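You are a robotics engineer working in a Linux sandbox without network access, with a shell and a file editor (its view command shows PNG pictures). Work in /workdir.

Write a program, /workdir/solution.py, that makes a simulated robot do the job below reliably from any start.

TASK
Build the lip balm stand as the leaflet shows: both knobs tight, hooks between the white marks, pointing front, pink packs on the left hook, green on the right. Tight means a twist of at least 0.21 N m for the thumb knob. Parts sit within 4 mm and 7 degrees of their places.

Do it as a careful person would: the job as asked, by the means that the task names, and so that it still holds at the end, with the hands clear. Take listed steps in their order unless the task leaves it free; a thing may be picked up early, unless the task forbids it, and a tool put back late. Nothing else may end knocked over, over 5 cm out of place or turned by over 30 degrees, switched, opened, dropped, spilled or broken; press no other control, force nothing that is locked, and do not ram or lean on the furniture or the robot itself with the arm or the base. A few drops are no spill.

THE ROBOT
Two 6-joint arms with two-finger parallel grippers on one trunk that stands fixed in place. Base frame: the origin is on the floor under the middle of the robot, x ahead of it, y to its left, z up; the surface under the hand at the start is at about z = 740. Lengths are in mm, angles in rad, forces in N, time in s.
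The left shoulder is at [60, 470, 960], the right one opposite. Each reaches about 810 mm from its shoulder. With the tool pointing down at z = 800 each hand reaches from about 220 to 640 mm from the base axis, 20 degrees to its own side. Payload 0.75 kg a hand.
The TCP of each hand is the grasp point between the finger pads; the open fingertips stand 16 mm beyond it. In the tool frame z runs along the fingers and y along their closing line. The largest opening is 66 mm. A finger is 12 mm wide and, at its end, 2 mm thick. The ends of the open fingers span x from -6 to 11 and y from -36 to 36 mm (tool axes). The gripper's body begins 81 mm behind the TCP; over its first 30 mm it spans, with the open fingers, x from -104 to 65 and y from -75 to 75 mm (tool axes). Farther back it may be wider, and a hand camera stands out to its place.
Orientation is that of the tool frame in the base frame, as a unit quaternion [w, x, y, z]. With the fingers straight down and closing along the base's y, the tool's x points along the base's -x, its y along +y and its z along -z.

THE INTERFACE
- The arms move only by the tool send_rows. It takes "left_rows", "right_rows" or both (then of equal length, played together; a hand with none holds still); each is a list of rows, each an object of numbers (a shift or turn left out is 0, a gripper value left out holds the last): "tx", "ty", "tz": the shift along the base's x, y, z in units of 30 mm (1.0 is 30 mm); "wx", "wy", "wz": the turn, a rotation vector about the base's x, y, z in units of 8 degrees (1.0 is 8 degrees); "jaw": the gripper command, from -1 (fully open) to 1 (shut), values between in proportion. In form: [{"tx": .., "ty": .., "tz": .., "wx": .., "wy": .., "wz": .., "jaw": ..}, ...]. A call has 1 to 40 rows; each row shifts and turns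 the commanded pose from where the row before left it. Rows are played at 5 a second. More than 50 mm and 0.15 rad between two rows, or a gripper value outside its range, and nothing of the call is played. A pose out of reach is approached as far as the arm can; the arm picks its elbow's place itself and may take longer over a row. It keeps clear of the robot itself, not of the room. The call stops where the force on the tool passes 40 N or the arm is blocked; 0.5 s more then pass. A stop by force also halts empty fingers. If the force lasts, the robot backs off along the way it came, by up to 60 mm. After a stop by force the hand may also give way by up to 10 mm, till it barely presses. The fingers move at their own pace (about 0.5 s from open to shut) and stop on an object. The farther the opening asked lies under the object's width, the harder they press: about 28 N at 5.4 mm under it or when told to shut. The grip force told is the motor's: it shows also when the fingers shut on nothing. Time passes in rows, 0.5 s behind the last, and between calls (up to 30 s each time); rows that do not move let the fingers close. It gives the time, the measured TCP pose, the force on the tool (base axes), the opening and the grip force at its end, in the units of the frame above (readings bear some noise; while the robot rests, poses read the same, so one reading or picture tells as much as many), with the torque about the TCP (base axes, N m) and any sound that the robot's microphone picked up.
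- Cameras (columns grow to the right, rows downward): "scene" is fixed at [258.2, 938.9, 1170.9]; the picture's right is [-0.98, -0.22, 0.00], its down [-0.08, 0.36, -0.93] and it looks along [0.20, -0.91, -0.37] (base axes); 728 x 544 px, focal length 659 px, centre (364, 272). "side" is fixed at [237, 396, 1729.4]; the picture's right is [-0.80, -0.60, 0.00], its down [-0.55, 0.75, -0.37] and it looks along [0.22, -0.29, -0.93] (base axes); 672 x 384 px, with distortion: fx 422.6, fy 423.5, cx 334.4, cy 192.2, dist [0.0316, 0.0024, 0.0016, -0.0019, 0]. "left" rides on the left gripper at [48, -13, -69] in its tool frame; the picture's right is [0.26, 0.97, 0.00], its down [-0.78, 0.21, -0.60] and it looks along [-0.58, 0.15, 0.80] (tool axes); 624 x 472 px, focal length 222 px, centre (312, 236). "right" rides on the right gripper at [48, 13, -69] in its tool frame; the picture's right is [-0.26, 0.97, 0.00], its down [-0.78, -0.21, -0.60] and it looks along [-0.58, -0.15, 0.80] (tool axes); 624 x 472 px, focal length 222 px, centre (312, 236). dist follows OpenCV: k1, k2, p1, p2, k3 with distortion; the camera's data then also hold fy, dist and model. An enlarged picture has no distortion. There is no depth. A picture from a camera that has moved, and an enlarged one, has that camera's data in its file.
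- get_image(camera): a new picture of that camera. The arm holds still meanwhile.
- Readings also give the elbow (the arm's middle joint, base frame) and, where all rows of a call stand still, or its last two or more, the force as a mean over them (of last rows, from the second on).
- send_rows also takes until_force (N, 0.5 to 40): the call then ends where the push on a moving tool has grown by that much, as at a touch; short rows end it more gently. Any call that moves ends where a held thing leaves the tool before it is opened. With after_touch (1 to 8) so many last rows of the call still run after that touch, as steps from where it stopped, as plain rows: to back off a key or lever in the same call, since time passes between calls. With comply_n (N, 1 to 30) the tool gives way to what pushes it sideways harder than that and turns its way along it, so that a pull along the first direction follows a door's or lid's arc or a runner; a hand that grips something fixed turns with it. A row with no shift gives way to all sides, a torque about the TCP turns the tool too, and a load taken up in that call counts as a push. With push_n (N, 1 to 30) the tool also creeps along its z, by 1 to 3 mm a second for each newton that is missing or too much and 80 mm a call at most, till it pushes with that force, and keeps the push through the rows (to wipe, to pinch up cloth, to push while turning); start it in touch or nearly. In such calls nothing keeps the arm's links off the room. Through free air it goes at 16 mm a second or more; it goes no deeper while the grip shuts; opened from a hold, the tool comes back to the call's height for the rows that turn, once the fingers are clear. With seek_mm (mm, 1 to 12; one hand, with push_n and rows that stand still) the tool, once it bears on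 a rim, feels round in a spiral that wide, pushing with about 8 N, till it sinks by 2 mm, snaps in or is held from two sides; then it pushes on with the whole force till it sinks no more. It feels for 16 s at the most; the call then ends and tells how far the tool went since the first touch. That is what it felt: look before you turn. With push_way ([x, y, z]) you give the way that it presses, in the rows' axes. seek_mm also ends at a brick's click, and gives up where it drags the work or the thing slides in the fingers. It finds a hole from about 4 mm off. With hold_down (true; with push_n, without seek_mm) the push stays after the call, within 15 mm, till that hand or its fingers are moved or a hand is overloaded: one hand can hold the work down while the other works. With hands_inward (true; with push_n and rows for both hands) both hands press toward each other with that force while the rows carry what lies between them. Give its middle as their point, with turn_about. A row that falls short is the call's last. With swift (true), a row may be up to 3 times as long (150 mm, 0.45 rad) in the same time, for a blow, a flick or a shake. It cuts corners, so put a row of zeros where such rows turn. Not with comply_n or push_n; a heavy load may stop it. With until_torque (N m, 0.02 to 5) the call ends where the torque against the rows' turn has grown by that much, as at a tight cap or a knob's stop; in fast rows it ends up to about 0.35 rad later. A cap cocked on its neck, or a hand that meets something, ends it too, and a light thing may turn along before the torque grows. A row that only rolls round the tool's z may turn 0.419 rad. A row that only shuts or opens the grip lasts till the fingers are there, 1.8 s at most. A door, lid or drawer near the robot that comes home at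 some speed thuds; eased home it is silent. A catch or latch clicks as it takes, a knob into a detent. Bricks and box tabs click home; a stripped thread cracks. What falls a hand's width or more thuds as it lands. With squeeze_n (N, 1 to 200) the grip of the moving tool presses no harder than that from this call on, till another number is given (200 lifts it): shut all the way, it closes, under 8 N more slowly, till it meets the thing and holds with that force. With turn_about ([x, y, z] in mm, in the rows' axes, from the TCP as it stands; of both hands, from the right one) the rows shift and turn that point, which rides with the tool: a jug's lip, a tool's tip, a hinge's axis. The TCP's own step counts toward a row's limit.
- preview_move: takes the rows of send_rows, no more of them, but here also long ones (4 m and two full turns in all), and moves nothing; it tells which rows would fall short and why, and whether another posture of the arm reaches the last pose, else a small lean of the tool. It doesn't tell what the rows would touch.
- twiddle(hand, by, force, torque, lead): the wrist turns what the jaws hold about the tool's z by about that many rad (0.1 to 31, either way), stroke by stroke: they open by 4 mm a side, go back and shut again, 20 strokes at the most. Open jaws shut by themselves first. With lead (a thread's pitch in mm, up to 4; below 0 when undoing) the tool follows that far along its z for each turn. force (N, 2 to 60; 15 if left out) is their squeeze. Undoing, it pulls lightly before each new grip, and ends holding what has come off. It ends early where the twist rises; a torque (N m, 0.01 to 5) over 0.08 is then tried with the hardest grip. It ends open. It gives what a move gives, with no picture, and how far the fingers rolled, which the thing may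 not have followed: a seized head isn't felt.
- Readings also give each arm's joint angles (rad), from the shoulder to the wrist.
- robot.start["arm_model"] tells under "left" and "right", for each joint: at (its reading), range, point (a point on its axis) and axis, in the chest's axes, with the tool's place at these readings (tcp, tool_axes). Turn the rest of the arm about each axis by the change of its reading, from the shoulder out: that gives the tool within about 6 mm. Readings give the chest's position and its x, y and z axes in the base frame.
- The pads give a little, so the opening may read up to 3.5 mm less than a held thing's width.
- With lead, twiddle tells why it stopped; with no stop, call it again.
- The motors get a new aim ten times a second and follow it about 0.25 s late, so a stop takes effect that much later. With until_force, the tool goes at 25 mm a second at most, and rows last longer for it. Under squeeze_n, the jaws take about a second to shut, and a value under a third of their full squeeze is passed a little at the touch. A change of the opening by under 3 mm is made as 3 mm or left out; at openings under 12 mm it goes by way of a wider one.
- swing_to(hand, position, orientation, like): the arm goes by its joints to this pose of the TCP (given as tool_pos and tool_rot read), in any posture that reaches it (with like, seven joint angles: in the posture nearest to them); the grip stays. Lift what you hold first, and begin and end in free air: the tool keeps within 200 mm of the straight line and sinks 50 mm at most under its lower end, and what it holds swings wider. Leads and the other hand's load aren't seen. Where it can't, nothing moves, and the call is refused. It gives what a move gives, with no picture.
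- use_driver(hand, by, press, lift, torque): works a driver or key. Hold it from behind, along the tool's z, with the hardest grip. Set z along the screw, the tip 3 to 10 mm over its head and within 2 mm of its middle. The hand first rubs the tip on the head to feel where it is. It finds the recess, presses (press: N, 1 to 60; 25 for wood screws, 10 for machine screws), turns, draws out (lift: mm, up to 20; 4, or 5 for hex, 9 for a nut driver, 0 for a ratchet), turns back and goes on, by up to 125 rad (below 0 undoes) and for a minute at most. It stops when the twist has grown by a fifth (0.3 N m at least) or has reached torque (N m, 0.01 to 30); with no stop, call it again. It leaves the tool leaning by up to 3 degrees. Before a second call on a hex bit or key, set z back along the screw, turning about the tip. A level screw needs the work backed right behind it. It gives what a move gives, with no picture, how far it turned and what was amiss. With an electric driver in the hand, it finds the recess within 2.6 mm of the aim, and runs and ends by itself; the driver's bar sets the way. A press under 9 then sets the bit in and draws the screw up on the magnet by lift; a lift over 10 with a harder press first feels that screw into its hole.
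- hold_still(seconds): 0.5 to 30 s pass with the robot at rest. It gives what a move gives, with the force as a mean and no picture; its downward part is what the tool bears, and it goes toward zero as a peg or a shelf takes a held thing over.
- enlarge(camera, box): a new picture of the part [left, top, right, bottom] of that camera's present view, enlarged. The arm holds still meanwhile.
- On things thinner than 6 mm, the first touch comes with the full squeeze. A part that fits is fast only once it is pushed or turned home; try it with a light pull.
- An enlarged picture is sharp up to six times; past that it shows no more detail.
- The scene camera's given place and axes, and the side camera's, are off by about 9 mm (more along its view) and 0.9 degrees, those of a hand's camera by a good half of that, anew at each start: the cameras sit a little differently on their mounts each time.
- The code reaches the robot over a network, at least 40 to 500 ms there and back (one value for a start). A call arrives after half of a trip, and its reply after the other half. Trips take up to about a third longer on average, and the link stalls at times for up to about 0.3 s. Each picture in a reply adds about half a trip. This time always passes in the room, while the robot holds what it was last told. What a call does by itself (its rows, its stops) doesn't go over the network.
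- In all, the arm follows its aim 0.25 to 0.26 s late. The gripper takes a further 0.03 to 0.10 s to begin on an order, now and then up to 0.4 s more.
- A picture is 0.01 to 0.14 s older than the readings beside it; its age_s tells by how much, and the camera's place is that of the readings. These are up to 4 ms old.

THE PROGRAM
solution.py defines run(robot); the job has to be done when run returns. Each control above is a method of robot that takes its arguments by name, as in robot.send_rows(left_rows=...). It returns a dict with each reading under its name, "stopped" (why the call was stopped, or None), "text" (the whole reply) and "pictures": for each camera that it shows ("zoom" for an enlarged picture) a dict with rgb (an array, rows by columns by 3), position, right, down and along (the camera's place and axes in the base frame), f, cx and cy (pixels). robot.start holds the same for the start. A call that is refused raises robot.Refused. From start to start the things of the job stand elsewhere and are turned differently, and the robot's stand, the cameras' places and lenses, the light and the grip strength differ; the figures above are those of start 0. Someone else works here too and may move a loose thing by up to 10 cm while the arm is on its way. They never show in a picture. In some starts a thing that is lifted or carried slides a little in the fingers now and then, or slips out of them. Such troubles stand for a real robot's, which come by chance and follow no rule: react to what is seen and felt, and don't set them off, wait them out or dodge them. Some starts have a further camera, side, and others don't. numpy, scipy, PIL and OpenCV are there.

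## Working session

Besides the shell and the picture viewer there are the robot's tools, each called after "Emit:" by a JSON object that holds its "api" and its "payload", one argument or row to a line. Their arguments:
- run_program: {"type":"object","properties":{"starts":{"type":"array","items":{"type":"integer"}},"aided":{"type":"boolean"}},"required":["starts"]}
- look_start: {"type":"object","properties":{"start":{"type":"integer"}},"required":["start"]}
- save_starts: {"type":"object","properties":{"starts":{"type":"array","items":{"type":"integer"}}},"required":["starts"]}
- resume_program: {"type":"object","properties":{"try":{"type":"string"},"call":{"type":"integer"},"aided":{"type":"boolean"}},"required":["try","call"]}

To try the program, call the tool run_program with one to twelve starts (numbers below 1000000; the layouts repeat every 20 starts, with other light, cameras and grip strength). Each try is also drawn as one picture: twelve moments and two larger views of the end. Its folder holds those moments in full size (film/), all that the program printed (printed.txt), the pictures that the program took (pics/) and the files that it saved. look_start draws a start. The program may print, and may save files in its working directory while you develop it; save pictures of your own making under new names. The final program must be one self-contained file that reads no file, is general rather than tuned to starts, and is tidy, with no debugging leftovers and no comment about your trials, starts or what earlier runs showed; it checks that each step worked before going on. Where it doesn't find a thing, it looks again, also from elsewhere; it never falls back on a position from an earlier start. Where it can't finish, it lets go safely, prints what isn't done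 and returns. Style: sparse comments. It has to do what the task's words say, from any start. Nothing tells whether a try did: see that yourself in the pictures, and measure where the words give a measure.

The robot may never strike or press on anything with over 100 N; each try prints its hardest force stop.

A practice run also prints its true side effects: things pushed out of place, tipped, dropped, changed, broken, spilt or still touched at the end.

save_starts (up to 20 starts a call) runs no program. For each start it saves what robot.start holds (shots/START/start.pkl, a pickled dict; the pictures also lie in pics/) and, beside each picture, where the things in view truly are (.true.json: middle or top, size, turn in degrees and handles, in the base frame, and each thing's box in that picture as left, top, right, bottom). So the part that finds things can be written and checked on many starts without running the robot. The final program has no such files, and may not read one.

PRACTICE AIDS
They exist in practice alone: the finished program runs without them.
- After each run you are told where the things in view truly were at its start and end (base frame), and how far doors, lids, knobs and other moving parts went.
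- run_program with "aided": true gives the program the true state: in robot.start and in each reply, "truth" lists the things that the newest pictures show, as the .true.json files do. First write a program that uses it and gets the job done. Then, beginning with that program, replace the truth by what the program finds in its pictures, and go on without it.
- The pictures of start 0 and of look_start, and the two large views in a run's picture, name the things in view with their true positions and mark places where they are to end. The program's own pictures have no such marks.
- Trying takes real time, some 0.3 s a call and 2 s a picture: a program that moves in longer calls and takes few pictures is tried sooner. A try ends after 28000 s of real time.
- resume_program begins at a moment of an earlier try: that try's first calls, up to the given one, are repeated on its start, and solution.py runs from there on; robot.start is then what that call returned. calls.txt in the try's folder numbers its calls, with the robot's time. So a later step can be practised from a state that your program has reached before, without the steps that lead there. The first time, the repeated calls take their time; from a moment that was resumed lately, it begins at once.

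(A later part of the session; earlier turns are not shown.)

```bash
cd /workdir; cat runs/*/printed.txt | tail -n +2 | cut -c1-900 | tail -150
```

```text
['Refused', 'start']
leaf (544, 728, 3) {'position': array([-160.1, -423.4, 1225.8]), 'right': array([ 0.6477, -0.7619,  0.    ]), 'down': array([-0.2764, -0.235 , -0.9319]), 'along': array([ 0.71  ,  0.6036, -0.3628]), 'f': 1693.9, 'cx': -97.1, 'cy': 367.2, 'age_s': 0.102} 2.27 times; it has an f, cx and cy of its own
leaf1 (544, 728, 3) {'position': array([-160.1, -423.4, 1225.8]), 'right': array([ 0.6477, -0.7619,  0.    ]), 'down': array([-0.2764, -0.235 , -0.9319]), 'along': array([ 0.71  ,  0.6036, -0.3628]), 'f': 4065.4, 'cx': -675.0, 'cy': 718.1, 'age_s': 0.084} 5.44 times; it has an f, cx and cy of its own
leaf2 (544, 728, 3) {'position': array([-160.1, -423.4, 1225.8]), 'right': array([ 0.6477, -0.7619,  0.    ]), 'down': array([-0.2764, -0.235 , -0.9319]), 'along': array([ 0.71  ,  0.6036, -0.3628]), 'f': 4065.4, 'cx': -1219.0, 'cy': 718.1, 'age_s': 0.076} 5.44 times; it has an f, cx and cy of its own
leaf3 (544, 728, 3) {'position': array([-160.1, -423.4, 1225.8]), 'right': array([ 0.6477, -0.7619,  0.    ]), 'down': array([-0.2764, -0.235 , -0.9319]), 'along': array([ 0.71  ,  0.6036, -0.3628]), 'f': 4065.4, 'cx': -566.2, 'cy': 391.7, 'age_s': 0.082} 5.44 times; it has an f, cx and cy of its own
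leaf4 (544, 728, 3) {'position': array([-160.1, -423.4, 1225.8]), 'right': array([ 0.6477, -0.7619,  0.    ]), 'down': array([-0.2764, -0.235 , -0.9319]), 'along': array([ 0.71  ,  0.6036, -0.3628]), 'f': 4065.4, 'cx': -1110.2, 'cy': 391.7, 'age_s': 0.097} 5.44 times; it has an f, cx and cy of its own
leaf5 (544, 728, 3) {'position': array([-160.1, -423.4, 1225.8]), 'right': array([ 0.6477, -0.7619,  0.    ]), 'down': array([-0.2764, -0.235 , -0.9319]), 'along': array([ 0.71  ,  0.6036, -0.3628]), 'f': 4517.1, 'cx': -518.5, 'cy': 133.0, 'age_s': 0.079} 6.04 times; it has an f, cx and cy of its own
leaf6 (544, 728, 3) {'position': array([-160.1, -423.4, 1225.8]), 'right': array([ 0.6477, -0.7619,  0.    ]), 'down': array([-0.2764, -0.235 , -0.9319]), 'along': array([ 0.71  ,  0.6036, -0.3628]), 'f': 4517.1, 'cx': -1122.9, 'cy': 72.5, 'age_s': 0.105} 6.04 times; it has an f, cx and cy of its own
hooks (544, 728, 3) {'position': array([-160.1, -423.4, 1225.8]), 'right': array([ 0.6477, -0.7619,  0.    ]), 'down': array([-0.2764, -0.235 , -0.9319]), 'along': array([ 0.71  ,  0.6036, -0.3628]), 'f': 3886.0, 'cx': -1019.2, 'cy': -237.6, 'age_s': 0.077} 5.20 times; it has an f, cx and cy of its own
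packs (544, 728, 3) {'position': array([-160.1, -423.4, 1225.8]), 'right': array([ 0.6477, -0.7619,  0.    ]), 'down': array([-0.2764, -0.235 , -0.9319]), 'along': array([ 0.71  ,  0.6036, -0.3628]), 'f': 1847.9, 'cx': 52.4, 'cy': -94.0, 'age_s': 0.082} 2.47 times; it has an f, cx and cy of its own
bar (544, 728, 3) {'position': array([-160.1, -423.4, 1225.8]), 'right': array([ 0.6477, -0.7619,  0.    ]), 'down': array([-0.2764, -0.235 , -0.9319]), 'along': array([ 0.71  ,  0.6036, -0.3628]), 'f': 2720.2, 'cx': 597.0, 'cy': -303.1, 'age_s': 0.084} 3.64 times; it has an f, cx and cy of its own
posts (544, 728, 3) {'position': array([-160.1, -423.4, 1225.8]), 'right': array([ 0.6477, -0.7619,  0.    ]), 'down': array([-0.2764, -0.235 , -0.9319]), 'along': array([ 0.71  ,  0.6036, -0.3628]), 'f': 2266.9, 'cx': 861.5, 'cy': 50.6, 'age_s': 0.1} 3.03 times; it has an f, cx and cy of its own
foot (544, 728, 3) {'position': array([-160.1, -423.4, 1225.8]), 'right': array([ 0.6477, -0.7619,  0.    ]), 'down': array([-0.2764, -0.235 , -0.9319]), 'along': array([ 0.71  ,  0.6036, -0.3628]), 'f': 2365.4, 'cx': 360.8, 'cy': 40.9, 'age_s': 0.082} 3.17 times; it has an f, cx and cy of its own
wall 0.89 {'stopped': None, 'time': 1.4, 'left_tool_pos': [365.8, 205.0, 1029.2], 'left_tool_rot': [-0.012, -0.001, 1.0, 0.01], 'left_ft_force': [-0.1, 0.1, -5.6], 'left_torque': [-0.24, -0.2, 0.0], 'left_width': 65.9, 'left_finger_force': 0.1, 'left_joint angles': [0.714, 0.178, 0.0, 1.447, 0.0, 1.55, 0.714], 'left_elbow': [144.0, 397.1, 1244.9], 'right_tool_pos': [282.8, -64.2, 1054.4], 'right_tool_rot': [-0.003, -0.002, 1.0, -0.003], 'right_ft_force': [-1.7, -3.1, -1.3], 'right_torque': [0.01, 0.08, 0.0], 'right_width': 65.9, 'right_finger_force': 0.0, 'right_joint angles': [1.068, 0.382, 0.0,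 1.061, 0.002, 1.707, 1.065], 'right_elbow': [140.0, -324.1, 1216.1], "left joints allow a turn about the tool's z of": [3.665, -2.269], 'chest position': [0.0, -0.0, 959.9], 'chest axes': [[1.0, 0.0, 0.0], [0.0, 1.0, 0.0], [0.0, 0.0, 1.0]], 'pictures': []}
time: 1.4
left_tool_pos: [365.8, 205.0, 1029.2]
left_tool_rot: [-0.012, -0.001, 1.0, 0.01]
left_ft_force: [-0.1, 0.1, -5.6]
left_torque: [-0.24, -0.2, 0.0]
left_width: 65.9
left_finger_force: 0.1
left_joint angles: [0.714, 0.178, 0.0, 1.447, 0.0, 1.55, 0.714]
left_elbow: [144.0, 397.1, 1244.9]
right_tool_pos: [282.8, -64.2, 1054.4]
right_tool_rot: [-0.003, -0.002, 1.0, -0.003]
right_ft_force: [-1.7, -3.1, -1.3]
right_torque: [0.01, 0.08, 0.0]
right_width: 65.9
right_finger_force: 0.0
right_joint angles: [1.068, 0.382, 0.0, 1.061, 0.002, 1.707, 1.065]
right_elbow: [140.0, -324.1, 1216.1]
left joints allow a turn about the tool's z of: [3.665, -2.269]
chest position: [0.0, -0.0, 959.9]
chest axes: [[1.0, 0.0, 0.0], [0.0, 1.0, 0.0], [0.0, 0.0, 1.0]]

wall 2.08 {'stopped': None, 'time': 3.5, 'left_tool_pos': [364.5, 205.3, 981.8], 'left_tool_rot': [-0.002, 0.0, 1.0, 0.003], 'left_ft_force': [3.9, -2.7, 3.6], 'left_mean force': [3.98, -2.97, 3.87], 'left_torque': [0.2, 0.29, 0.0], 'left_width': 65.9, 'left_finger_force': 0.1, 'left_joint angles': [0.716, 0.178, 0.0, 1.606, 0.0, 1.367, 0.716], 'left_elbow': [144.0, 397.1, 1244.9], 'right_tool_pos': [282.8, -64.1, 1054.5], 'right_tool_rot': [-0.002, -0.002, 1.0, -0.003], 'right_ft_force': [-0.8, -1.9, -1.5], 'right_mean force': [-0.98, -2.39, -1.24], 'right_torque': [0.04, 0.11, 0.02], 'right_width': 65.9, 'right_finger_force': 0.0, 'right_joint angles': [1.068, 0.382, 0.0, 1.061, 0.002, 1.707, 1.065], 'right_elbow': [140.0, -324.1, 1216.1], "left joints allow a turn about the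 tool's z of": [3.665, -2.269], 'chest position': [0.0, -0.0, 959.9], 'chest axes': [[1.0, 0.0, 0.0], [0.0, 1.0, 
time: 3.5
left_tool_pos: [364.5, 205.3, 981.8]
left_tool_rot: [-0.002, 0.0, 1.0, 0.003]
left_ft_force: [3.9, -2.7, 3.6]
left_mean force: [3.98, -2.97, 3.87]
left_torque: [0.2, 0.29, 0.0]
left_width: 65.9
left_finger_force: 0.1
left_joint angles: [0.716, 0.178, 0.0, 1.606, 0.0, 1.367, 0.716]
left_elbow: [144.0, 397.1, 1244.9]
right_tool_pos: [282.8, -64.1, 1054.5]
right_tool_rot: [-0.002, -0.002, 1.0, -0.003]
right_ft_force: [-0.8, -1.9, -1.5]
right_mean force: [-0.98, -2.39, -1.24]
right_torque: [0.04, 0.11, 0.02]
right_width: 65.9
right_finger_force: 0.0
right_joint angles: [1.068, 0.382, 0.0, 1.061, 0.002, 1.707, 1.065]
right_elbow: [140.0, -324.1, 1216.1]
left joints allow a turn about the tool's z of: [3.665, -2.269]
chest position: [0.0, -0.0, 959.9]
chest axes: [[1.0, 0.0, 0.0], [0.0, 1.0, 0.0], [0.0, 0.0, 1.0]]

wall 6.47 {'stopped': None, 'time': 12.2, 'left_tool_pos': [364.2, 206.0, 980.6], 'left_tool_rot': [-0.004, 0.0, 1.0, 0.004], 'left_ft_force': [1.8, -0.2, 1.4], 'left_mean force': [2.42, -1.78, 2.53], 'left_torque': [0.11, 0.18, 0.0], 'left_width': 65.9, 'left_finger_force': 0.0, 'left_joint angles': [0.716, 0.178, 0.0, 1.609, 0.0, 1.365, 0.716], 'left_elbow': [144.0, 397.1, 1244.9], 'right_tool_pos': [282.8, -63.9, 1054.8], 'right_tool_rot': [-0.002, -0.002, 1.0, -0.003], 'right_ft_force': [-0.1, -0.7, 0.5], 'right_mean force': [-0.66, -1.41, -0.63], 'right_torque': [0.03, 0.02, 0.02], 'right_width': 65.9, 'right_finger_force': 0.1, 'right_joint angles': [1.068, 0.382, 0.0, 1.061, 0.0, 1.707, 1.065], 'right_elbow': [140.1, -323.3, 1216.0], "left joints allow a turn about the tool's z of": [3.665, -2.269], 'chest position': [0.0, -0.0, 959.9],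 'chest axes': [[1.0, 0.0, 0.0], [0.0, 1.0, 0
time: 12.2
left_tool_pos: [364.2, 206.0, 980.6]
left_tool_rot: [-0.004, 0.0, 1.0, 0.004]
left_ft_force: [1.8, -0.2, 1.4]
left_mean force: [2.42, -1.78, 2.53]
left_torque: [0.11, 0.18, 0.0]
left_width: 65.9
left_finger_force: 0.0
left_joint angles: [0.716, 0.178, 0.0, 1.609, 0.0, 1.365, 0.716]
left_elbow: [144.0, 397.1, 1244.9]
right_tool_pos: [282.8, -63.9, 1054.8]
right_tool_rot: [-0.002, -0.002, 1.0, -0.003]
right_ft_force: [-0.1, -0.7, 0.5]
right_mean force: [-0.66, -1.41, -0.63]
right_torque: [0.03, 0.02, 0.02]
right_width: 65.9
right_finger_force: 0.1
right_joint angles: [1.068, 0.382, 0.0, 1.061, 0.0, 1.707, 1.065]
right_elbow: [140.1, -323.3, 1216.0]
left joints allow a turn about the tool's z of: [3.665, -2.269]
chest position: [0.0, -0.0, 959.9]
chest axes: [[1.0, 0.0, 0.0], [0.0, 1.0, 0.0], [0.0, 0.0, 1.0]]

wall 7.12 {'stopped': None, 'taken': '', 'pictures': ['left']}
taken

wall 7.61 {'stopped': None, '3.12 times; it has an f, cx and cy of its own': '', 'pictures': ['zoom']}
3.12 times; it has an f, cx and cy of its own

wall 7.8 {'stopped': None, 'left hand would fall short': 'row 1 (row 1: the arm is stretched; short by 258.0 mm and 0.0 rad; no clear posture reaches the last pose from here)', 'pictures': []}
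left hand would fall short: row 1 (row 1: the arm is stretched; short by 258.0 mm and 0.0 rad; no clear posture reaches the last pose from here)

wall 8.64 {'stopped': None, 'time': 14.3, 'left_tool_pos': [364.1, 206.0, 980.4], 'left_tool_rot': [-0.004, 0.0, 1.0, 0.004], 'left_ft_force': [-0.1, -0.8, 1.9], 'left_mean force': [1.03, -0.66, 1.5], 'left_torque': [0.09, 0.15, -0.02], 'left_width': 65.9, 'left_finger_force': 0.1, 'left_joint angles': [0.716, 0.178, 0.0, 1.609, 0.0, 1.365, 0.716], 'left_elbow': [144.0, 397.1, 1244.9], 'right_tool_pos': [282.8, -63.8, 1054.8], 'right_tool_rot': [-0.002, -0.002, 1.0, -0.003], 'right_ft_force': [-1.0, -1.1, 0.2], 'right_mean force': [-0.18, -0.78, -0.26], 'right_torque': [-0.02, 0.03, -0.02], 'right_width': 65.9, 'right_finger_force': 0.0, 'right_joint angles': [1.068, 0.382, 0.0, 1.059, 0.0, 1.707, 1.065], 'right_elbow': [140.1, -323.3, 1216.0], 'chest position': [0.0, -0.0, 959.9], 'chest axes': [[1.0, 0.0, 0.0], [0.0, 1.0, 0.0], [0.0, 0.0, 1.0]], 'pictures': []}
time: 14.3
left_tool_pos: [364.1, 206.0, 980.4]
left_tool_rot: [-0.004, 0.0, 1.0, 0.004]
left_ft_force: [-0.1, -0.8, 1.9]
left_mean force: [1.03, -0.66, 1.5]
left_torque: [0.09, 0.15, -0.02]
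left_width: 65.9
left_finger_force: 0.1
left_joint angles: [0.716, 0.178, 0.0, 1.609, 0.0, 1.365, 0.716]
left_elbow: [144.0, 397.1, 1244.9]
right_tool_pos: [282.8, -63.8, 1054.8]
right_tool_rot: [-0.002, -0.002, 1.0, -0.003]
right_ft_force: [-1.0, -1.1, 0.2]
right_mean force: [-0.18, -0.78, -0.26]
right_torque: [-0.02, 0.03, -0.02]
right_width: 65.9
right_finger_force: 0.0
right_joint angles: [1.068, 0.382, 0.0, 1.059, 0.0, 1.707, 1.065]
right_elbow: [140.1, -323.3, 1216.0]
chest position: [0.0, -0.0, 959.9]
chest axes: [[1.0, 0.0, 0.0], [0.0, 1.0, 0.0], [0.0, 0.0, 1.0]]

wall 9.72 {'stopped': None, 'time': 16.0, 'left_tool_pos': [364.1, 206.0, 980.3], 'left_tool_rot': [-0.004, 0.0, 1.0, 0.004], 'left_ft_force': [1.4, -0.3, 1.2], 'left_torque': [0.05, 0.12, 0.01], 'left_width': 65.9, 'left_finger_force': 0.1, 'left_joint angles': [0.716, 0.178, 0.0, 1.609, 0.0, 1.365, 0.716], 'left_elbow': [144.0, 397.1, 1244.9], 'right_tool_pos': [400.4, -198.6, 982.5], 'right_tool_rot': [-0.004, 0.703, 0.71, -0.023], 'right_ft_force': [12.7, 10.3, 2.3], 'right_torque': [-0.21, 0.22, 0.05], 'right_width': 65.9, 'right_finger_force': 0.0, 'right_joint angles': [0.672, 0.311, 0.0, 1.414, 0.002, 1.466, 2.232], 'right_elbow': [176.0, -378.0, 1228.0], 'chest position': [0.0, -0.0, 959.9], 'chest axes': [[1.0, 0.0, 0.0], [0.0, 1.0, 0.0], [0.0, 0.0, 1.0]], 'pictures': []}
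time: 16.0
left_tool_pos: [364.1, 206.0, 980.3]
left_tool_rot: [-0.004, 0.0, 1.0, 0.004]
left_ft_force: [1.4, -0.3, 1.2]
left_torque: [0.05, 0.12, 0.01]
left_width: 65.9
left_finger_force: 0.1
left_joint angles: [0.716, 0.178, 0.0, 1.609, 0.0, 1.365, 0.716]
left_elbow: [144.0, 397.1, 1244.9]
right_tool_pos: [400.4, -198.6, 982.5]
right_tool_rot: [-0.004, 0.703, 0.71, -0.023]
right_ft_force: [12.7, 10.3, 2.3]
right_torque: [-0.21, 0.22, 0.05]
right_width: 65.9
right_finger_force: 0.0
right_joint angles: [0.672, 0.311, 0.0, 1.414, 0.002, 1.466, 2.232]
right_elbow: [176.0, -378.0, 1228.0]
chest position: [0.0, -0.0, 959.9]
chest axes: [[1.0, 0.0, 0.0], [0.0, 1.0, 0.0], [0.0, 0.0, 1.0]]
```

```bash
cd /workdir; mkdir -p dev; cat > dev/kin.py <<'E'
import numpy as np
from scipy.spatial.transform import Rotation as Rot
def rv(v): return Rot.from_rotvec(v).as_matrix()
def logr(R): return Rot.from_matrix(R).as_rotvec()
def Rx(a): return rv([a,0,0])
def Ry(a): return rv([0,a,0])
def Rz(a): return rv([0,0,a])
def T(R=None,p=(0,0,0)):
    M=np.eye(4)
    if R is not None: M[:3,:3]=R
    M[:3,3]=p
    return M
def inv(M): return T(M[:3,:3].T,-M[:3,:3].T@M[:3,3])
def q2R(q): return Rot.from_quat([q[1],q[2],q[3],q[0]]).as_matrix()
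def R2q(R):
    q=Rot.from_matrix(R).as_quat(); return [float(q[3]),float(q[0]),float(q[1]),float(q[2])]
IDX=[0,1,3,4,5,6]
class Kin:
    def __init__(s,start,h):
        m=start['arm_model'][h]; c=np.array(start['chest position']); c=np.array([0,0,960.])
        s.at=np.array(m['at'])[IDX]; s.rng=np.array(m['range'])[IDX]
        s.pt=np.array(m['point'])[IDX]+c; s.ax=np.array(m['axis'])[IDX]; s.ax/=np.linalg.norm(s.ax,axis=1)[:,None]
        s.M=T(Rot.from_matrix(np.array(m['tool_axes']).T).as_matrix(),np.array(m['tcp'])+c)
    def fk(s,q,jac=False):
        A=np.eye(4); P=[];W=[]
        for i in range(6):
            P.append(A[:3,:3]@s.pt[i]+A[:3,3]); W.append(A[:3,:3]@s.ax[i])
            R=rv(s.ax[i]*(q[i]-s.at[i])); A=A@T(R,s.pt[i]-R@s.pt[i])
        M=A@s.M
        if not jac: return M
        P=np.array(P);W=np.array(W)
        return M,np.vstack([np.cross(W,M[:3,3]-P).T,W.T])
    def ik(s,M,q):
        q=np.array(q,float)
        for _ in range(100):
            A,J=s.fk(q,True); e=np.r_[M[:3,3]-A[:3,3],200*logr(M[:3,:3]@A[:3,:3].T)]
            if np.abs(e).max()<1e-3: return q
            J[3:]*=200; d=J.T@np.linalg.solve(J@J.T+np.eye(6),e); q+=d*min(1,.3/np.abs(d).max())
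        return None
def pose(r,h): return T(q2R(r[h+'_tool_rot']),r[h+'_tool_pos'])
def joints(r,h): return np.array(r[h+'_joint angles'])[IDX]
def row(A,B):
    d=(B[:3,3]-A[:3,3])/30; w=np.degrees(logr(B[:3,:3]@A[:3,:3].T))/8
    return dict(zip(('tx','ty','tz','wx','wy','wz'),map(float,np.r_[d,w])))
E
cat > solution.py <<'E'
import sys; sys.path.insert(0,'/workdir/dev')
import numpy as np, cv2, pickle
from kin import *
def run(robot):
    rng=np.random.default_rng(1)
    K={h:Kin(robot.start,h) for h in('left','right')}
    cmd={h:pose(robot.start,h) for h in K}
    qc={h:joints(robot.start,h) for h in K}
    log=[];pics=[]
    def go(qs):
        rows={h:[] for h in K}
        for h in K:
            for q in qs[h]:
                M=K[h].fk(q); rows[h].append(row(cmd[h],M)); cmd[h]=M; qc[h]=q
        r=robot.send_rows(left_rows=rows['left'],right_rows=rows['right'])
        log.append((qs,{k:v for k,v in r.items() if k not in('pictures','truth','text')}))
        if r['stopped']: print(len(log),r['stopped'])
    base={'left':K['left'].ik(T(np.diag([-1,1,-1.]),[400,250,1000]),qc['left']),'right':K['right'].ik(T(np.diag([-1,1,-1.]),[380,-300,1000]),qc['right'])}
    go({h:[qc[h]+(base[h]-qc[h])*t for t in np.linspace(0,1,13)[1:]] for h in K})
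    for it in range(36):
        amp=[0.12,0.06,0.03][it%3]
        tg={h:base[h]+rng.uniform(-1,1,6)*amp*np.array([1,1,1,2,2,2]) for h in K}
        n=[8,4,2][it%3]
        go({h:[qc[h]+(tg[h]-qc[h])*t for t in np.linspace(0,1,n+1)[1:]] for h in K})
        for m in ([1,4] if it%2 else [1]):
            go({h:[qc[h]]*m for h in K})
    pickle.dump((robot.start['arm_model'],log),open('log.pkl','wb'))
E
```

```text
(no output)
```

Emit:
{"api": "run_program", "payload": {
  "starts": [0,1]
}}

```text
start 0: the program ran to its end; ended at 118 s after 91 calls; force stops 0; side effects: none; picture: runs/006_start0/film.png
truly, at the start (base frame, mm): stand foot middle [512.0, 185.0, 764.0], turned 170.0 degrees; square post middle [547.0, 328.0, 748.0], turned -93.0 degrees; square post middle [543.0, 402.0, 748.0], turned -101.0 degrees; cross bar middle [342.0, 163.0, 750.0], turned -91.0 degrees; display hook middle [572.0, -56.0, 787.0], turned -83.0 degrees; lip balm pack middle [375.0, -80.0, 801.0], turned -83.0 degrees; lip balm pack middle [449.0, -156.0, 801.0], turned -83.0 degrees; display hook middle [582.0, -140.0, 787.0], turned -83.0 degrees; lip balm pack middle [385.0, -163.0, 801.0], turned -83.0 degrees; lip balm pack middle [439.0, -72.0, 801.0], turned -83.0 degrees; thumb knob middle [313.0, 332.0, 750.0], turned 64.0 degrees; thumb knob middle [355.0, 405.0, 750.0], turned 56.0 degrees; lotion pump middle [398.0, 484.0, 815.0], turned 0.0 degrees; lotion pump middle [473.0, 484.0, 815.0], turned 0.0 degrees; lotion pump middle [548.0, 484.0, 815.0], turned 0.0 degrees; pump rack middle [473.0, 490.0, 785.0], turned -90.0 degrees
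truly, at the end (base frame, mm): stand foot middle [512.0, 185.0, 764.0], turned 170.0 degrees; square post middle [547.0, 328.0, 748.0], turned -93.0 degrees; square post middle [543.0, 402.0, 748.0], turned -101.0 degrees; cross bar middle [342.0, 163.0, 750.0], turned -91.0 degrees; display hook middle [572.0, -56.0, 787.0], turned -83.0 degrees; lip balm pack middle [375.0, -80.0, 801.0], turned -83.0 degrees; lip balm pack middle [449.0, -156.0, 801.0], turned -83.0 degrees; display hook middle [582.0, -140.0, 787.0], turned -83.0 degrees; lip balm pack middle [385.0, -163.0, 801.0], turned -83.0 degrees; lip balm pack middle [439.0, -72.0, 801.0], turned -83.0 degrees; thumb knob middle [313.0, 332.0, 750.0], turned 64.0 degrees; thumb knob middle [355.0, 405.0, 750.0], turned 56.0 degrees; lotion pump middle [398.0, 484.0, 815.0], turned 0.0 degrees; lotion pump middle [473.0, 484.0, 815.0], turned 0.0 degrees; teal t-shirt middle [475.0, -479.0, 763.0], its own corners (two of the hem, then the upper outer ends) [[398.0, -528.0, 742.0], [484.0, -559.0, 755.0], [557.0, -543.0, 751.0], [407.0, -396.0, 741.0]], the middle of its top edge [586.0, -473.0, 754.0], 24% lying open; lotion pump middle [548.0, 484.0, 815.0], turned 0.0 degrees

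start 1: the program ran to its end; ended at 126 s after 91 calls; force stops 0; side effects: none; picture: runs/006_start1/film.png
truly, at the start (base frame, mm): stand foot middle [520.0, 158.0, 764.0], turned 9.0 degrees; square post middle [517.0, 313.0, 748.0], turned -86.0 degrees; square post middle [512.0, 410.0, 748.0], turned -80.0 degrees; cross bar middle [357.0, 138.0, 750.0], turned -89.0 degrees; display hook middle [528.0, -57.0, 787.0], turned -71.0 degrees; lip balm pack middle [340.0, -123.0, 801.0], turned -71.0 degrees; lip balm pack middle [430.0, -181.0, 801.0], turned -71.0 degrees; display hook middle [556.0, -137.0, 787.0], turned -71.0 degrees; lip balm pack middle [368.0, -203.0, 801.0], turned -71.0 degrees; lip balm pack middle [402.0, -102.0, 801.0], turned -71.0 degrees; thumb knob middle [332.0, 334.0, 750.0], turned 84.0 degrees; thumb knob middle [322.0, 393.0, 750.0], turned 113.0 degrees; parts block middle [469.0, -123.0, 768.0], turned -71.0 degrees; lotion pump middle [398.0, 484.0, 815.0], turned 0.0 degrees; lotion pump middle [473.0, 484.0, 815.0], turned 0.0 degrees; lotion pump middle [548.0, 484.0, 815.0], turned 0.0 degrees
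truly, at the end (base frame, mm): stand foot middle [520.0, 158.0, 764.0], turned 9.0 degrees; square post middle [517.0, 313.0, 748.0], turned -86.0 degrees; square post middle [512.0, 410.0, 748.0], turned -80.0 degrees; cross bar middle [357.0, 138.0, 750.0], turned -89.0 degrees; display hook middle [528.0, -57.0, 787.0], turned -71.0 degrees; lip balm pack middle [340.0, -123.0, 801.0], turned -71.0 degrees; lip balm pack middle [430.0, -181.0, 801.0], turned -71.0 degrees; display hook middle [556.0, -137.0, 787.0], turned -71.0 degrees; lip balm pack middle [368.0, -203.0, 801.0], turned -71.0 degrees; lip balm pack middle [402.0, -102.0, 801.0], turned -71.0 degrees; thumb knob middle [332.0, 334.0, 750.0], turned 84.0 degrees; thumb knob middle [322.0, 393.0, 750.0], turned 113.0 degrees; lotion pump middle [398.0, 484.0, 815.0], turned 0.0 degrees; lotion pump middle [473.0, 484.0, 815.0], turned 0.0 degrees; teal t-shirt middle [475.0, -479.0, 763.0], its own corners (two of the hem, then the upper outer ends) [[398.0, -528.0, 742.0], [484.0, -559.0, 755.0], [557.0, -542.0, 751.0], [407.0, -396.0, 741.0]], the middle of its top edge [586.0, -473.0, 754.0], 24% lying open; lotion pump middle [548.0, 484.0, 815.0], turned 0.0 degrees
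```

```bash
cd /workdir; ls -d runs/*; ls -l --time-style=full-iso runs/00[67]*/log.pkl
```

```text
runs/002_start18
runs/003_start0
runs/004_start10
runs/005_start0
runs/006_start0
runs/006_start1
-rw-r--r-- 1 agent agent 137487 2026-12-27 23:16:47.806670680 +0000 runs/006_start0/log.pkl
-rw-r--r-- 1 agent agent 137487 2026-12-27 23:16:50.910960531 +0000 runs/006_start1/log.pkl
```

```bash
cd /workdir; cat > tmp/an1.py <<'E'
import sys; sys.path.insert(0,'dev')
from kin import *
import pickle
np.set_printoptions(precision=1,suppress=True,linewidth=200)
for s in (0,1):
    am,log=pickle.load(open(f'runs/006_start{s}/log.pkl','rb'))
    for h in ('left','right'):
        K=Kin({'arm_model':am,'chest position':[0,0,960]},h)
        E=[];D=[];TAU=[];FK=[]
        for i,(qs,r) in enumerate(log):
            q=joints(r,h); M=pose(r,h); A,J=K.fk(q,True)
            FK.append(np.r_[A[:3,3]-M[:3,3],np.degrees(logr(A[:3,:3]@M[:3,:3].T))])
            q2=K.ik(M,q)
            J[:3]/=1000
            tau=J.T@np.r_[r[h+'_ft_force'],r[h+'_torque']]
            e=(qs[h][-1]-q2)*1000
            E.append(e);TAU.append(tau)
            if s==0 and h=='left' and i<22: print(i,len(qs[h]),r['time'],'mv',((qs[h][-1]-qs[h][0])*1000).round(),'err',e,'tau',tau.round(2)*10)
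        E=np.array(E);TAU=np.array(TAU);FK=np.array(FK)
        print(s,h,'fk err',FK.mean(0),FK.std(0),'max',np.abs(E).max(0),'mean',E.mean(0))
        print('   kp',[np.round(np.polyfit(E[:,j]/1000,TAU[:,j],1),2).tolist() for j in range(6)],[round(np.corrcoef(E[:,j],TAU[:,j])[0,1],2).item() for j in range(6)])
E
python3 tmp/an1.py
```

```text
0 12 3.0 mv [-130.  -10.  -46.    0.   49. -129.] err [  0.4 -12.7  -2.9  -4.3   1.7   5.1] tau [ 3.4 15.8 22.3  0.9  5.   0.2]
1 8 5.3 mv [  2.  95. -75. 188. -79. -32.] err [ 2.7 10.1 -9.3  0.  -0.8 -1.9] tau [ 4.1  6.6 33.8 -2.5 24.8  0.2]
2 1 6.1 mv [0. 0. 0. 0. 0. 0.] err [ 2.4  9.4 -7.8 -3.5  0.3  0.7] tau [ 3.7  3.5 29.8 -2.5 23.6 -0.1]
3 4 7.6 mv [ -17.  -55.   46. -170.    2.   10.] err [ -0.8 -30.8   7.6 -11.6   2.9   2.5] tau [  2.5   3.3 -38.5   2.1 -32.    0.2]
4 1 8.4 mv [0. 0. 0. 0. 0. 0.] err [  0.1 -27.4   5.8  -8.7   2.    0.8] tau [  2.7   2.7 -38.2   1.9 -31.2   0.3]
5 4 9.9 mv [0. 0. 0. 0. 0. 0.] err [  0.5 -26.3   4.5  -8.7   2.2   1.2] tau [ -1.6   4.  -36.2  -0.4 -30.6  -0.3]
6 2 11.0 mv [ 24. -11.  13.  -8.  24.  40.] err [  6.1 -21.7  -1.9  -7.3  12.2   6.9] tau [ -0.8   1.  -36.3  -0.2 -29.6  -0.4]
7 1 11.8 mv [0. 0. 0. 0. 0. 0.] err [  4.2 -21.6  -0.5  -3.4   5.8   4.3] tau [ -1.2   8.2 -19.1  -0.2 -20.6  -0. ]
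8 8 14.1 mv [-121.   -6.  -11. -160.   95.   99.] err [ -3.5 -23.6  -9.   -6.    9.6   7.6] tau [ 1.5 22.   8.1  3.1 -8.8  0.1]
9 1 14.9 mv [0. 0. 0. 0. 0. 0.] err [ -2.9 -23.4  -8.   -6.    8.4   8.4] tau [ 4.2 26.2 11.2  4.4 -9.1 -0.2]
10 4 16.4 mv [0. 0. 0. 0. 0. 0.] err [ -3.9 -22.9  -6.6  -5.2   7.7   3.6] tau [ 1.5 19.2  5.8  2.5 -9.3  0. ]
11 4 17.8 mv [  51.   24.   24.  209. -106.  -73.] err [ 4.2  9.6  1.1  1.3  3.  -4.5] tau [ -1.1 -12.6 -13.9  -0.8  -1.2  -0.1]
12 1 18.7 mv [0. 0. 0. 0. 0. 0.] err [ 0.8  9.4  0.7  1.3  3.8 -5.9] tau [ -5.4 -11.5 -11.4  -2.3   0.    0. ]
13 2 19.8 mv [ 14. -34.  -7. -21.  57. -49.] err [  7.  -24.8  -6.3  -8.4   6.   -2.7] tau [-2.  21.7  9.8 -0.3 -7.7  0. ]
14 1 20.6 mv [0. 0. 0. 0. 0. 0.] err [  5.3 -23.6  -6.1  -5.6   5.3   1.2] tau [-7.3 25.9 11.8 -3.  -8.4  0.3]
15 4 22.1 mv [0. 0. 0. 0. 0. 0.] err [  5.4 -24.   -3.3  -5.6   2.8   1.2] tau [ 0.7 17.5  4.4  1.1 -9.1  0.7]
16 8 24.4 mv [  95.   10.   11. -223.   38.  199.] err [  4.4 -10.8   3.3  -3.4   8.    6.7] tau [ -0.1  -3.7 -23.1  -1.8 -17.3   0. ]
17 1 25.2 mv [0. 0. 0. 0. 0. 0.] err [  3.7 -11.1   3.4  -1.9   6.9   7.9] tau [  0.4  -3.2 -20.6  -1.7 -15.9  -0.3]
18 4 26.8 mv [ -41.  -25.   13.  111.  -85. -184.] err [  1.3 -24.1   5.9  -6.   -3.2   5.1] tau [  6.4   2.2 -36.4   0.9 -24.4   0. ]
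19 1 27.6 mv [0. 0. 0. 0. 0. 0.] err [  1.2 -23.8   5.8  -6.   -3.4   4.9] tau [  9.    2.1 -35.6   2.4 -24.2  -0. ]
20 4 29.0 mv [0. 0. 0. 0. 0. 0.] err [  1.  -22.3   3.7  -4.9  -1.2   4.5] tau [  2.6   3.3 -32.4  -0.2 -22.9   0.2]
21 2 30.3 mv [-32.  30. -23.  54.  24.  18.] err [-2.5 13.1 -9.  -1.9  7.2  1.1] tau [ 5.5  9.2 38.5  1.8 20.4 -0.1]
0 left fk err [ 0. -0.  0. -0. -0.  0.] [0.2 0.3 0.3 0.1 0.1 0.1] max [ 7.  31.4 13.7 15.3 12.2  8.4] mean [ 1.9 -6.7 -1.2 -4.1  2.1  1.6]
   kp [[-64.36, 0.09], [-30.4, 0.22], [-345.8, -0.46], [-14.07, -0.07], [-27.1, -0.21], [-2.06, 0.01]] [-0.47, -0.45, -0.84, -0.37, -0.09, -0.28]
0 right fk err [-0.1 -0.   0.1 -0.   0.   0. ] [0.2 0.2 0.3 0.1 0.1 0.1] max [14.4 24.9 12.4 19.3 23.4 21.8] mean [  8.7   4.2   0.6 -10.5  -9.3   9.9]
   kp [[-32.55, 0.32], [-38.8, 0.6], [-310.17, 0.39], [-10.24, -0.16], [-33.38, -0.4], [-1.46, 0.01]] [-0.39, -0.55, -0.9, -0.24, -0.11, -0.27]
1 left fk err [ 0.  0. -0.  0.  0.  0.] [0.2 0.2 0.3 0.1 0.1 0.1] max [ 5.1 30.4 19.5 14.4 14.  10.3] mean [ 0.3 -2.3 -7.4 -2.3  3.8  0.4]
   kp [[-48.17, 0.04], [-29.21, 0.33], [-308.44, -2.26], [-13.33, -0.03], [-50.31, -0.02], [-2.77, 0.01]] [-0.31, -0.47, -0.79, -0.38, -0.13, -0.39]
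1 right fk err [-0.1  0.  -0.1 -0.   0.   0. ] [0.2 0.2 0.3 0.1 0.1 0.1] max [12.4 23.8 15.4 19.9 18.5 16.2] mean [ 5.9  3.8  0.7 -8.7 -7.4  6.1]
   kp [[-33.96, 0.23], [-39.5, 0.66], [-296.52, 0.66], [-9.16, -0.14], [-22.87, -0.16], [-1.19, -0.0]] [-0.42, -0.47, -0.89, -0.21, -0.08, -0.23]
```

```bash
cd /workdir; cat > tmp/an2.py <<'E'
import sys; sys.path.insert(0,'dev')
from kin import *
import pickle
from scipy.optimize import least_squares
np.set_printoptions(precision=2,suppress=True,linewidth=200)
def sim(p,U,tend,q0,dt=0.02):
    d,tau,c,b,lag=p
    q=q0;out=[];k=0;uf=U[0]
    for i,u in enumerate(U):
        uf+=(u-uf)*dt/max(lag,dt)
        e=uf+b-q
        s=max(abs(e)-d,0)*np.sign(e)
        q+=s*min(1,dt/tau)+c*np.clip(e,-d,d)*dt
        while k<len(tend) and i*dt>=tend[k]-1e-9: out.append(q);k+=1
    return np.array(out)
for s in (0,1):
    am,log=pickle.load(open(f'runs/006_start{s}/log.pkl','rb'))
    lat=np.median(np.diff([r['time'] for _,r in log])-np.array([len(q['left'])*.2+.5 for q,_ in log[1:]]))
    print('lat',lat)
    for h in ('left','right'):
        K=Kin({'arm_model':am,'chest position':[0,0,960]},h)
        Q=np.array([(K.ik(pose(r,h),joints(r,h))+joints(r,h))/2 for _,r in log])*1000
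        ts=[0];us=[log[0][0][h][-1]];t=0;tend=[]
        for qs,r in log[1:]:
            t+=lat; ts.append(t);us.append(us[-1])
            for q in qs[h]: t+=.2;ts.append(t);us.append(q)
            t+=.5;ts.append(t);us.append(us[-1]);tend.append(t)
        us=np.array(us)*1000; tt=np.arange(0,t+.1,.02)
        for j in range(6):
            U=np.interp(tt-0.1,ts,us[:,j])
            f=lambda p:sim(np.r_[p,0.05],U,tend,Q[0,j])-Q[1:,j]
            o=least_squares(f,[8,.1,.05,0],bounds=([0,.02,0,-30],[40,1,3,30]),diff_step=1e-2,x_scale=[1,.02,.02,1],max_nfev=15)
            print(s,h,j,'d,tau,creep,bias',o.x,'rms',o.fun.std().round(2))
E
time python3 tmp/an2.py
```

```text
lat 0.19999999999999152
0 left 0 d,tau,creep,bias [ 2.08  0.15  0.   -1.62] rms 1.53
0 left 1 d,tau,creep,bias [18.74  0.15  0.05  7.06] rms 2.58
0 left 2 d,tau,creep,bias [5.35 0.18 0.09 1.29] rms 3.33
0 left 3 d,tau,creep,bias [2.21 0.16 0.   3.92] rms 3.0
0 left 4 d,tau,creep,bias [ 4.94  0.13  0.11 -1.65] rms 3.05
0 left 5 d,tau,creep,bias [ 2.66  0.08  0.52 -1.61] rms 3.18
0 right 0 d,tau,creep,bias [ 2.67  0.02  0.14 -8.4 ] rms 2.15
0 right 1 d,tau,creep,bias [17.44  0.15  0.02 -4.67] rms 2.49
0 right 2 d,tau,creep,bias [ 7.93  0.02  0.14 -1.7 ] rms 2.87
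0 right 3 d,tau,creep,bias [ 2.33  0.15  0.13 10.53] rms 2.8
0 right 4 d,tau,creep,bias [4.75 0.08 0.24 9.56] rms 2.77
0 right 5 d,tau,creep,bias [ 3.96  0.1   0.16 -9.69] rms 4.2
lat 0.20000000000000573
1 left 0 d,tau,creep,bias [ 2.21  0.02  0.19 -0.07] rms 1.55
1 left 1 d,tau,creep,bias [19.34  0.17  0.02  2.98] rms 3.14
1 left 2 d,tau,creep,bias [5.81 0.19 0.08 7.6 ] rms 3.39
1 left 3 d,tau,creep,bias [2.14 0.16 0.   2.09] rms 2.87
1 left 4 d,tau,creep,bias [ 3.9   0.14  0.21 -3.43] rms 2.96
1 left 5 d,tau,creep,bias [ 4.41  0.02  0.21 -0.58] rms 3.26
1 right 0 d,tau,creep,bias [ 3.4   0.04  0.28 -5.45] rms 2.03
1 right 1 d,tau,creep,bias [15.95  0.15  0.04 -3.88] rms 2.44
1 right 2 d,tau,creep,bias [ 9.47  0.03  0.18 -2.  ] rms 2.94
1 right 3 d,tau,creep,bias [2.83 0.15 0.09 8.78] rms 2.71
1 right 4 d,tau,creep,bias [5.88 0.02 0.33 7.72] rms 3.2
1 right 5 d,tau,creep,bias [ 4.39  0.13  0.2  -5.73] rms 4.07
real	0m29.844s
user	0m29.924s
sys	0m0.040s
```

```bash
cd /workdir; cat > tmp/an3.py <<'E'
import sys; sys.path.insert(0,'dev')
from kin import *
import pickle,cv2
img=np.full((900,1400,3),255,np.uint8)
am,log=pickle.load(open(f'runs/006_start0/log.pkl','rb'))
for hi,h in enumerate(('left','right')):
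    K=Kin({'arm_model':am,'chest position':[0,0,960]},h)
    Q=np.array([joints(r,h) for _,r in log])*1000
    U=np.array([qs[h][-1] for qs,r in log])*1000
    for j in range(6):
        y0=75+150*j; x0=20+hi*700
        cv2.line(img,(x0,y0),(x0+650,y0),(200,200,200))
        for k in(-10,10): cv2.line(img,(x0,y0+k*3),(x0+650,y0+k*3),(235,235,235))
        d=0
        for i in range(1,len(log)):
            m=U[i,j]-U[i-1,j]
            if m!=0:d=m
            c=(0,0,255) if d>0 else (255,0,0)
            cv2.circle(img,(x0+i*7,int(y0-3*(U[i,j]-Q[i,j]))),4 if m!=0 and abs(d)>25 else 2,c,-1)
cv2.imwrite('tmp/a.png',img)
E
python3 tmp/an3.py
```

```text
(no output)
```

View /workdir/tmp/a.png

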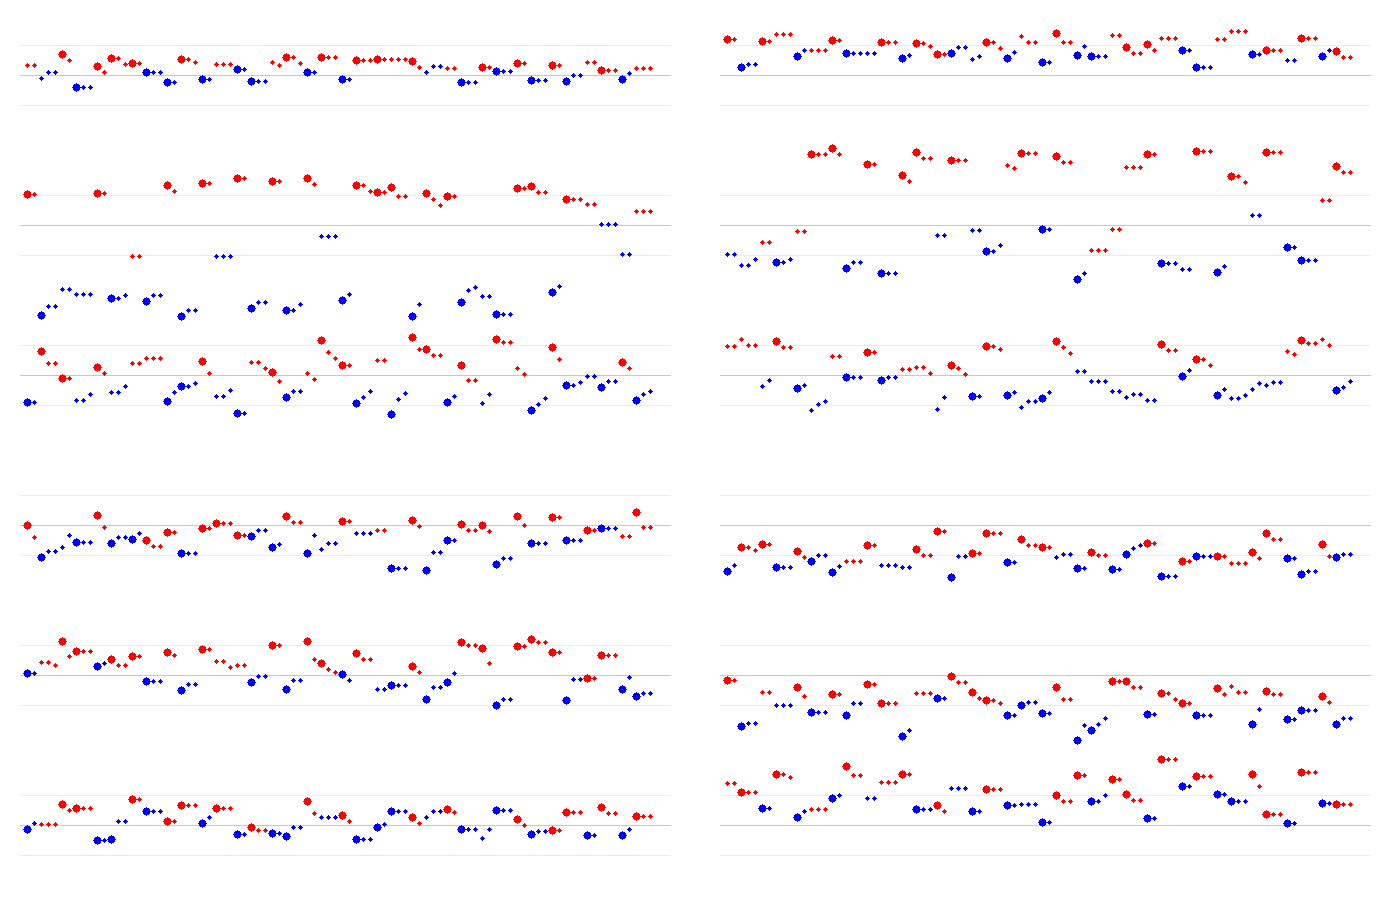

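```bash
cd /workdir; cat > solution.py <<'E'
import sys; sys.path.insert(0,'/workdir/dev')
import numpy as np, cv2, pickle
from kin import *
def run(robot):
    K={h:Kin(robot.start,h) for h in('left','right')}
    cmd={h:pose(robot.start,h) for h in K}
    qc={h:joints(robot.start,h) for h in K}
    log=[]
    def go(qs,pic=False):
        rows={h:[] for h in K}
        for h in K:
            for q in qs[h]:
                M=K[h].fk(q); rows[h].append(row(cmd[h],M)); cmd[h]=M; qc[h]=q
        r=robot.send_rows(left_rows=rows['left'],right_rows=rows['right'])
        p=None
        if pic:
            p=robot.enlarge(camera='left',box=[212,100,412,250])['pictures']['zoom']; p=dict(p); p['rgb']=cv2.cvtColor(p['rgb'],cv2.COLOR_RGB2GRAY)
        log.append((qs,{k:v for k,v in r.items() if k not in('pictures','truth','text')},p))
        if r['stopped']: print(len(log),r['stopped'])
    base={'left':K['left'].ik(T(np.diag([-1,1,-1.]),[470,210,950]),qc['left']),'right':K['right'].ik(T(np.diag([-1,1,-1.]),[400,-200,1000]),qc['right'])}
    go({h:[qc[h]+(base[h]-qc[h])*t for t in np.linspace(0,1,13)[1:]] for h in K},True)
    n=0
    for j in range(6):
        st=[.003,.006,.004,.005,.005,.005][j]
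        for k in [1]*9+[-1]*16+[1]*7:
            d=np.zeros(6);d[j]=k*st
            sg=1 if (n//32)%2==0 else -1
            n+=1
            go({'left':[qc['left']+d],'right':[qc['right']+sg*np.array([1,2,1,1,1,1])*.001]},True)
    pickle.dump((robot.start['arm_model'],log),open('log.pkl','wb'))
E
```

```text
(no output)
```

Emit:
{"api": "run_program", "payload": {
  "starts": [18]
}}

```text
start 18: the program ran to its end; ended at 218 s after 386 calls; force stops 0; side effects: none; picture: runs/007_start18/film.png
truly, at the start (base frame, mm): stand foot middle [549.0, 153.0, 764.0], turned -85.0 degrees; square post middle [501.0, 322.0, 748.0], turned -95.0 degrees; square post middle [518.0, 401.0, 748.0], turned -96.0 degrees; cross bar middle [383.0, 121.0, 750.0], turned 100.0 degrees; display hook middle [614.0, -56.0, 787.0], turned -95.0 degrees; lip balm pack middle [416.0, -39.0, 801.0], turned -95.0 degrees; lip balm pack middle [473.0, -128.0, 801.0], turned -95.0 degrees; display hook middle [607.0, -140.0, 787.0], turned -95.0 degrees; lip balm pack middle [408.0, -122.0, 801.0], turned -95.0 degrees; lip balm pack middle [481.0, -44.0, 801.0], turned -95.0 degrees; thumb knob middle [309.0, 301.0, 750.0], turned 117.0 degrees; thumb knob middle [305.0, 396.0, 750.0], turned 94.0 degrees; parts block middle [534.0, -91.0, 768.0], turned -95.0 degrees; lotion pump middle [398.0, 484.0, 815.0], turned 0.0 degrees; lotion pump middle [473.0, 484.0, 815.0], turned 0.0 degrees
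truly, at the end (base frame, mm): stand foot middle [549.0, 153.0, 764.0], turned -85.0 degrees; square post middle [501.0, 322.0, 748.0], turned -95.0 degrees; square post middle [518.0, 401.0, 748.0], turned -96.0 degrees; cross bar middle [383.0, 121.0, 750.0], turned 100.0 degrees; display hook middle [614.0, -56.0, 787.0], turned -95.0 degrees; lip balm pack middle [416.0, -39.0, 801.0], turned -95.0 degrees; lip balm pack middle [473.0, -128.0, 801.0], turned -95.0 degrees; display hook middle [607.0, -140.0, 787.0], turned -95.0 degrees; lip balm pack middle [408.0, -122.0, 801.0], turned -95.0 degrees; lip balm pack middle [481.0, -44.0, 801.0], turned -95.0 degrees; thumb knob middle [309.0, 301.0, 750.0], turned 117.0 degrees; thumb knob middle [305.0, 396.0, 750.0], turned 94.0 degrees; lotion pump middle [473.0, 484.0, 815.0], turned 0.0 degrees; parts block middle [534.0, -91.0, 768.0], turned -95.0 degrees; lotion pump middle [398.0, 484.0, 815.0], turned 0.0 degrees; stand leaflet middle [749.0, 239.0, 873.0], turned -90.0 degrees
```

```bash
cd /workdir; cat > tmp/an4.py <<'E'
import sys; sys.path.insert(0,'dev')
from kin import *
import pickle,cv2
img=np.full((1000,1800,3),255,np.uint8)
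am,log=pickle.load(open(f'runs/007_start18/log.pkl','rb'))
def plot(k,r,X,Ys,sc):
    x0=150+300*k;y0=165+330*r
    cv2.rectangle(img,(x0-145,y0-160),(x0+145,y0+160),(0,0,0))
    for Y,c in zip(Ys,[(255,0,0),(0,0,255),(0,160,0)]):
        P=np.c_[x0+(X-X.mean())*sc,y0-(Y-Ys[0].mean())*sc].astype(np.int32)
        cv2.polylines(img,[P],False,c)
        for p in P: cv2.circle(img,tuple(p),2,c,-1)
    cv2.putText(img,f'10mrad',(x0-140,y0-140),0,.4,(0,0,0));cv2.line(img,(x0-140,y0-135),(int(x0-140+10*sc),y0-135),(0,0,0),2)
K=Kin({'arm_model':am,'chest position':[0,0,960]},'left')
def cam(p): return T(np.c_[p['right'],p['down'],p['along']],p['position'])
for j in range(6):
    L=log[32*j:32*j+33]
    U=np.array([l[0]['left'][-1][j] for l in L])*1000; Q=np.array([joints(l[1],'left')[j] for l in L])*1000
    p0=L[0][2]; g0=p0['rgb']; pts=cv2.goodFeaturesToTrack(g0[60:400,150:470],60,.05,8)+np.float32([150,60])
    C=cam(p0); d=np.c_[(pts[:,0]-[p0['cx'],p0['cy']])/p0['f'],np.ones(len(pts))]@C[:3,:3].T; W=C[:3,3]+d*((748-C[2,3])/d[:,2:])
    q0=joints(L[0][1],'left'); X=inv(K.fk(q0))@C
    def pr(q):
        c=inv(K.fk(q)@X); w=W@c[:3,:3].T+c[:3,3]; return w[:,:2]/w[:,2:]*p0['f']+[p0['cx'],p0['cy']]
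    e=np.zeros(6);e[j]=.01; Jv=(pr(q0+e)-pr(q0))/10
    A=[];cur=pts.copy();gp=g0
    for l in L:
        cur,stt,_=cv2.calcOpticalFlowPyrLK(gp,l[2]['rgb'],cur,None,winSize=(31,31),maxLevel=3); gp=l[2]['rgb']
        A.append(np.median(((cur-pts)[:,0]*Jv).sum(1)/(Jv**2).sum(1)))
    A=np.array(A)+Q[0]
    sc=270/(U.max()-U.min())
    plot(j,0,U,[Q,A],sc); plot(j,1,Q,[Q,A],sc)
    U=np.array([l[0]['right'][-1][j] for l in log])*1000; Q=np.array([joints(l[1],'right')[j] for l in log])*1000
    plot(j,2,U,[Q],270/(U.max()-U.min()))
cv2.imwrite('tmp/a.png',img)
E
python3 tmp/an4.py
```

```text
(no output)
```

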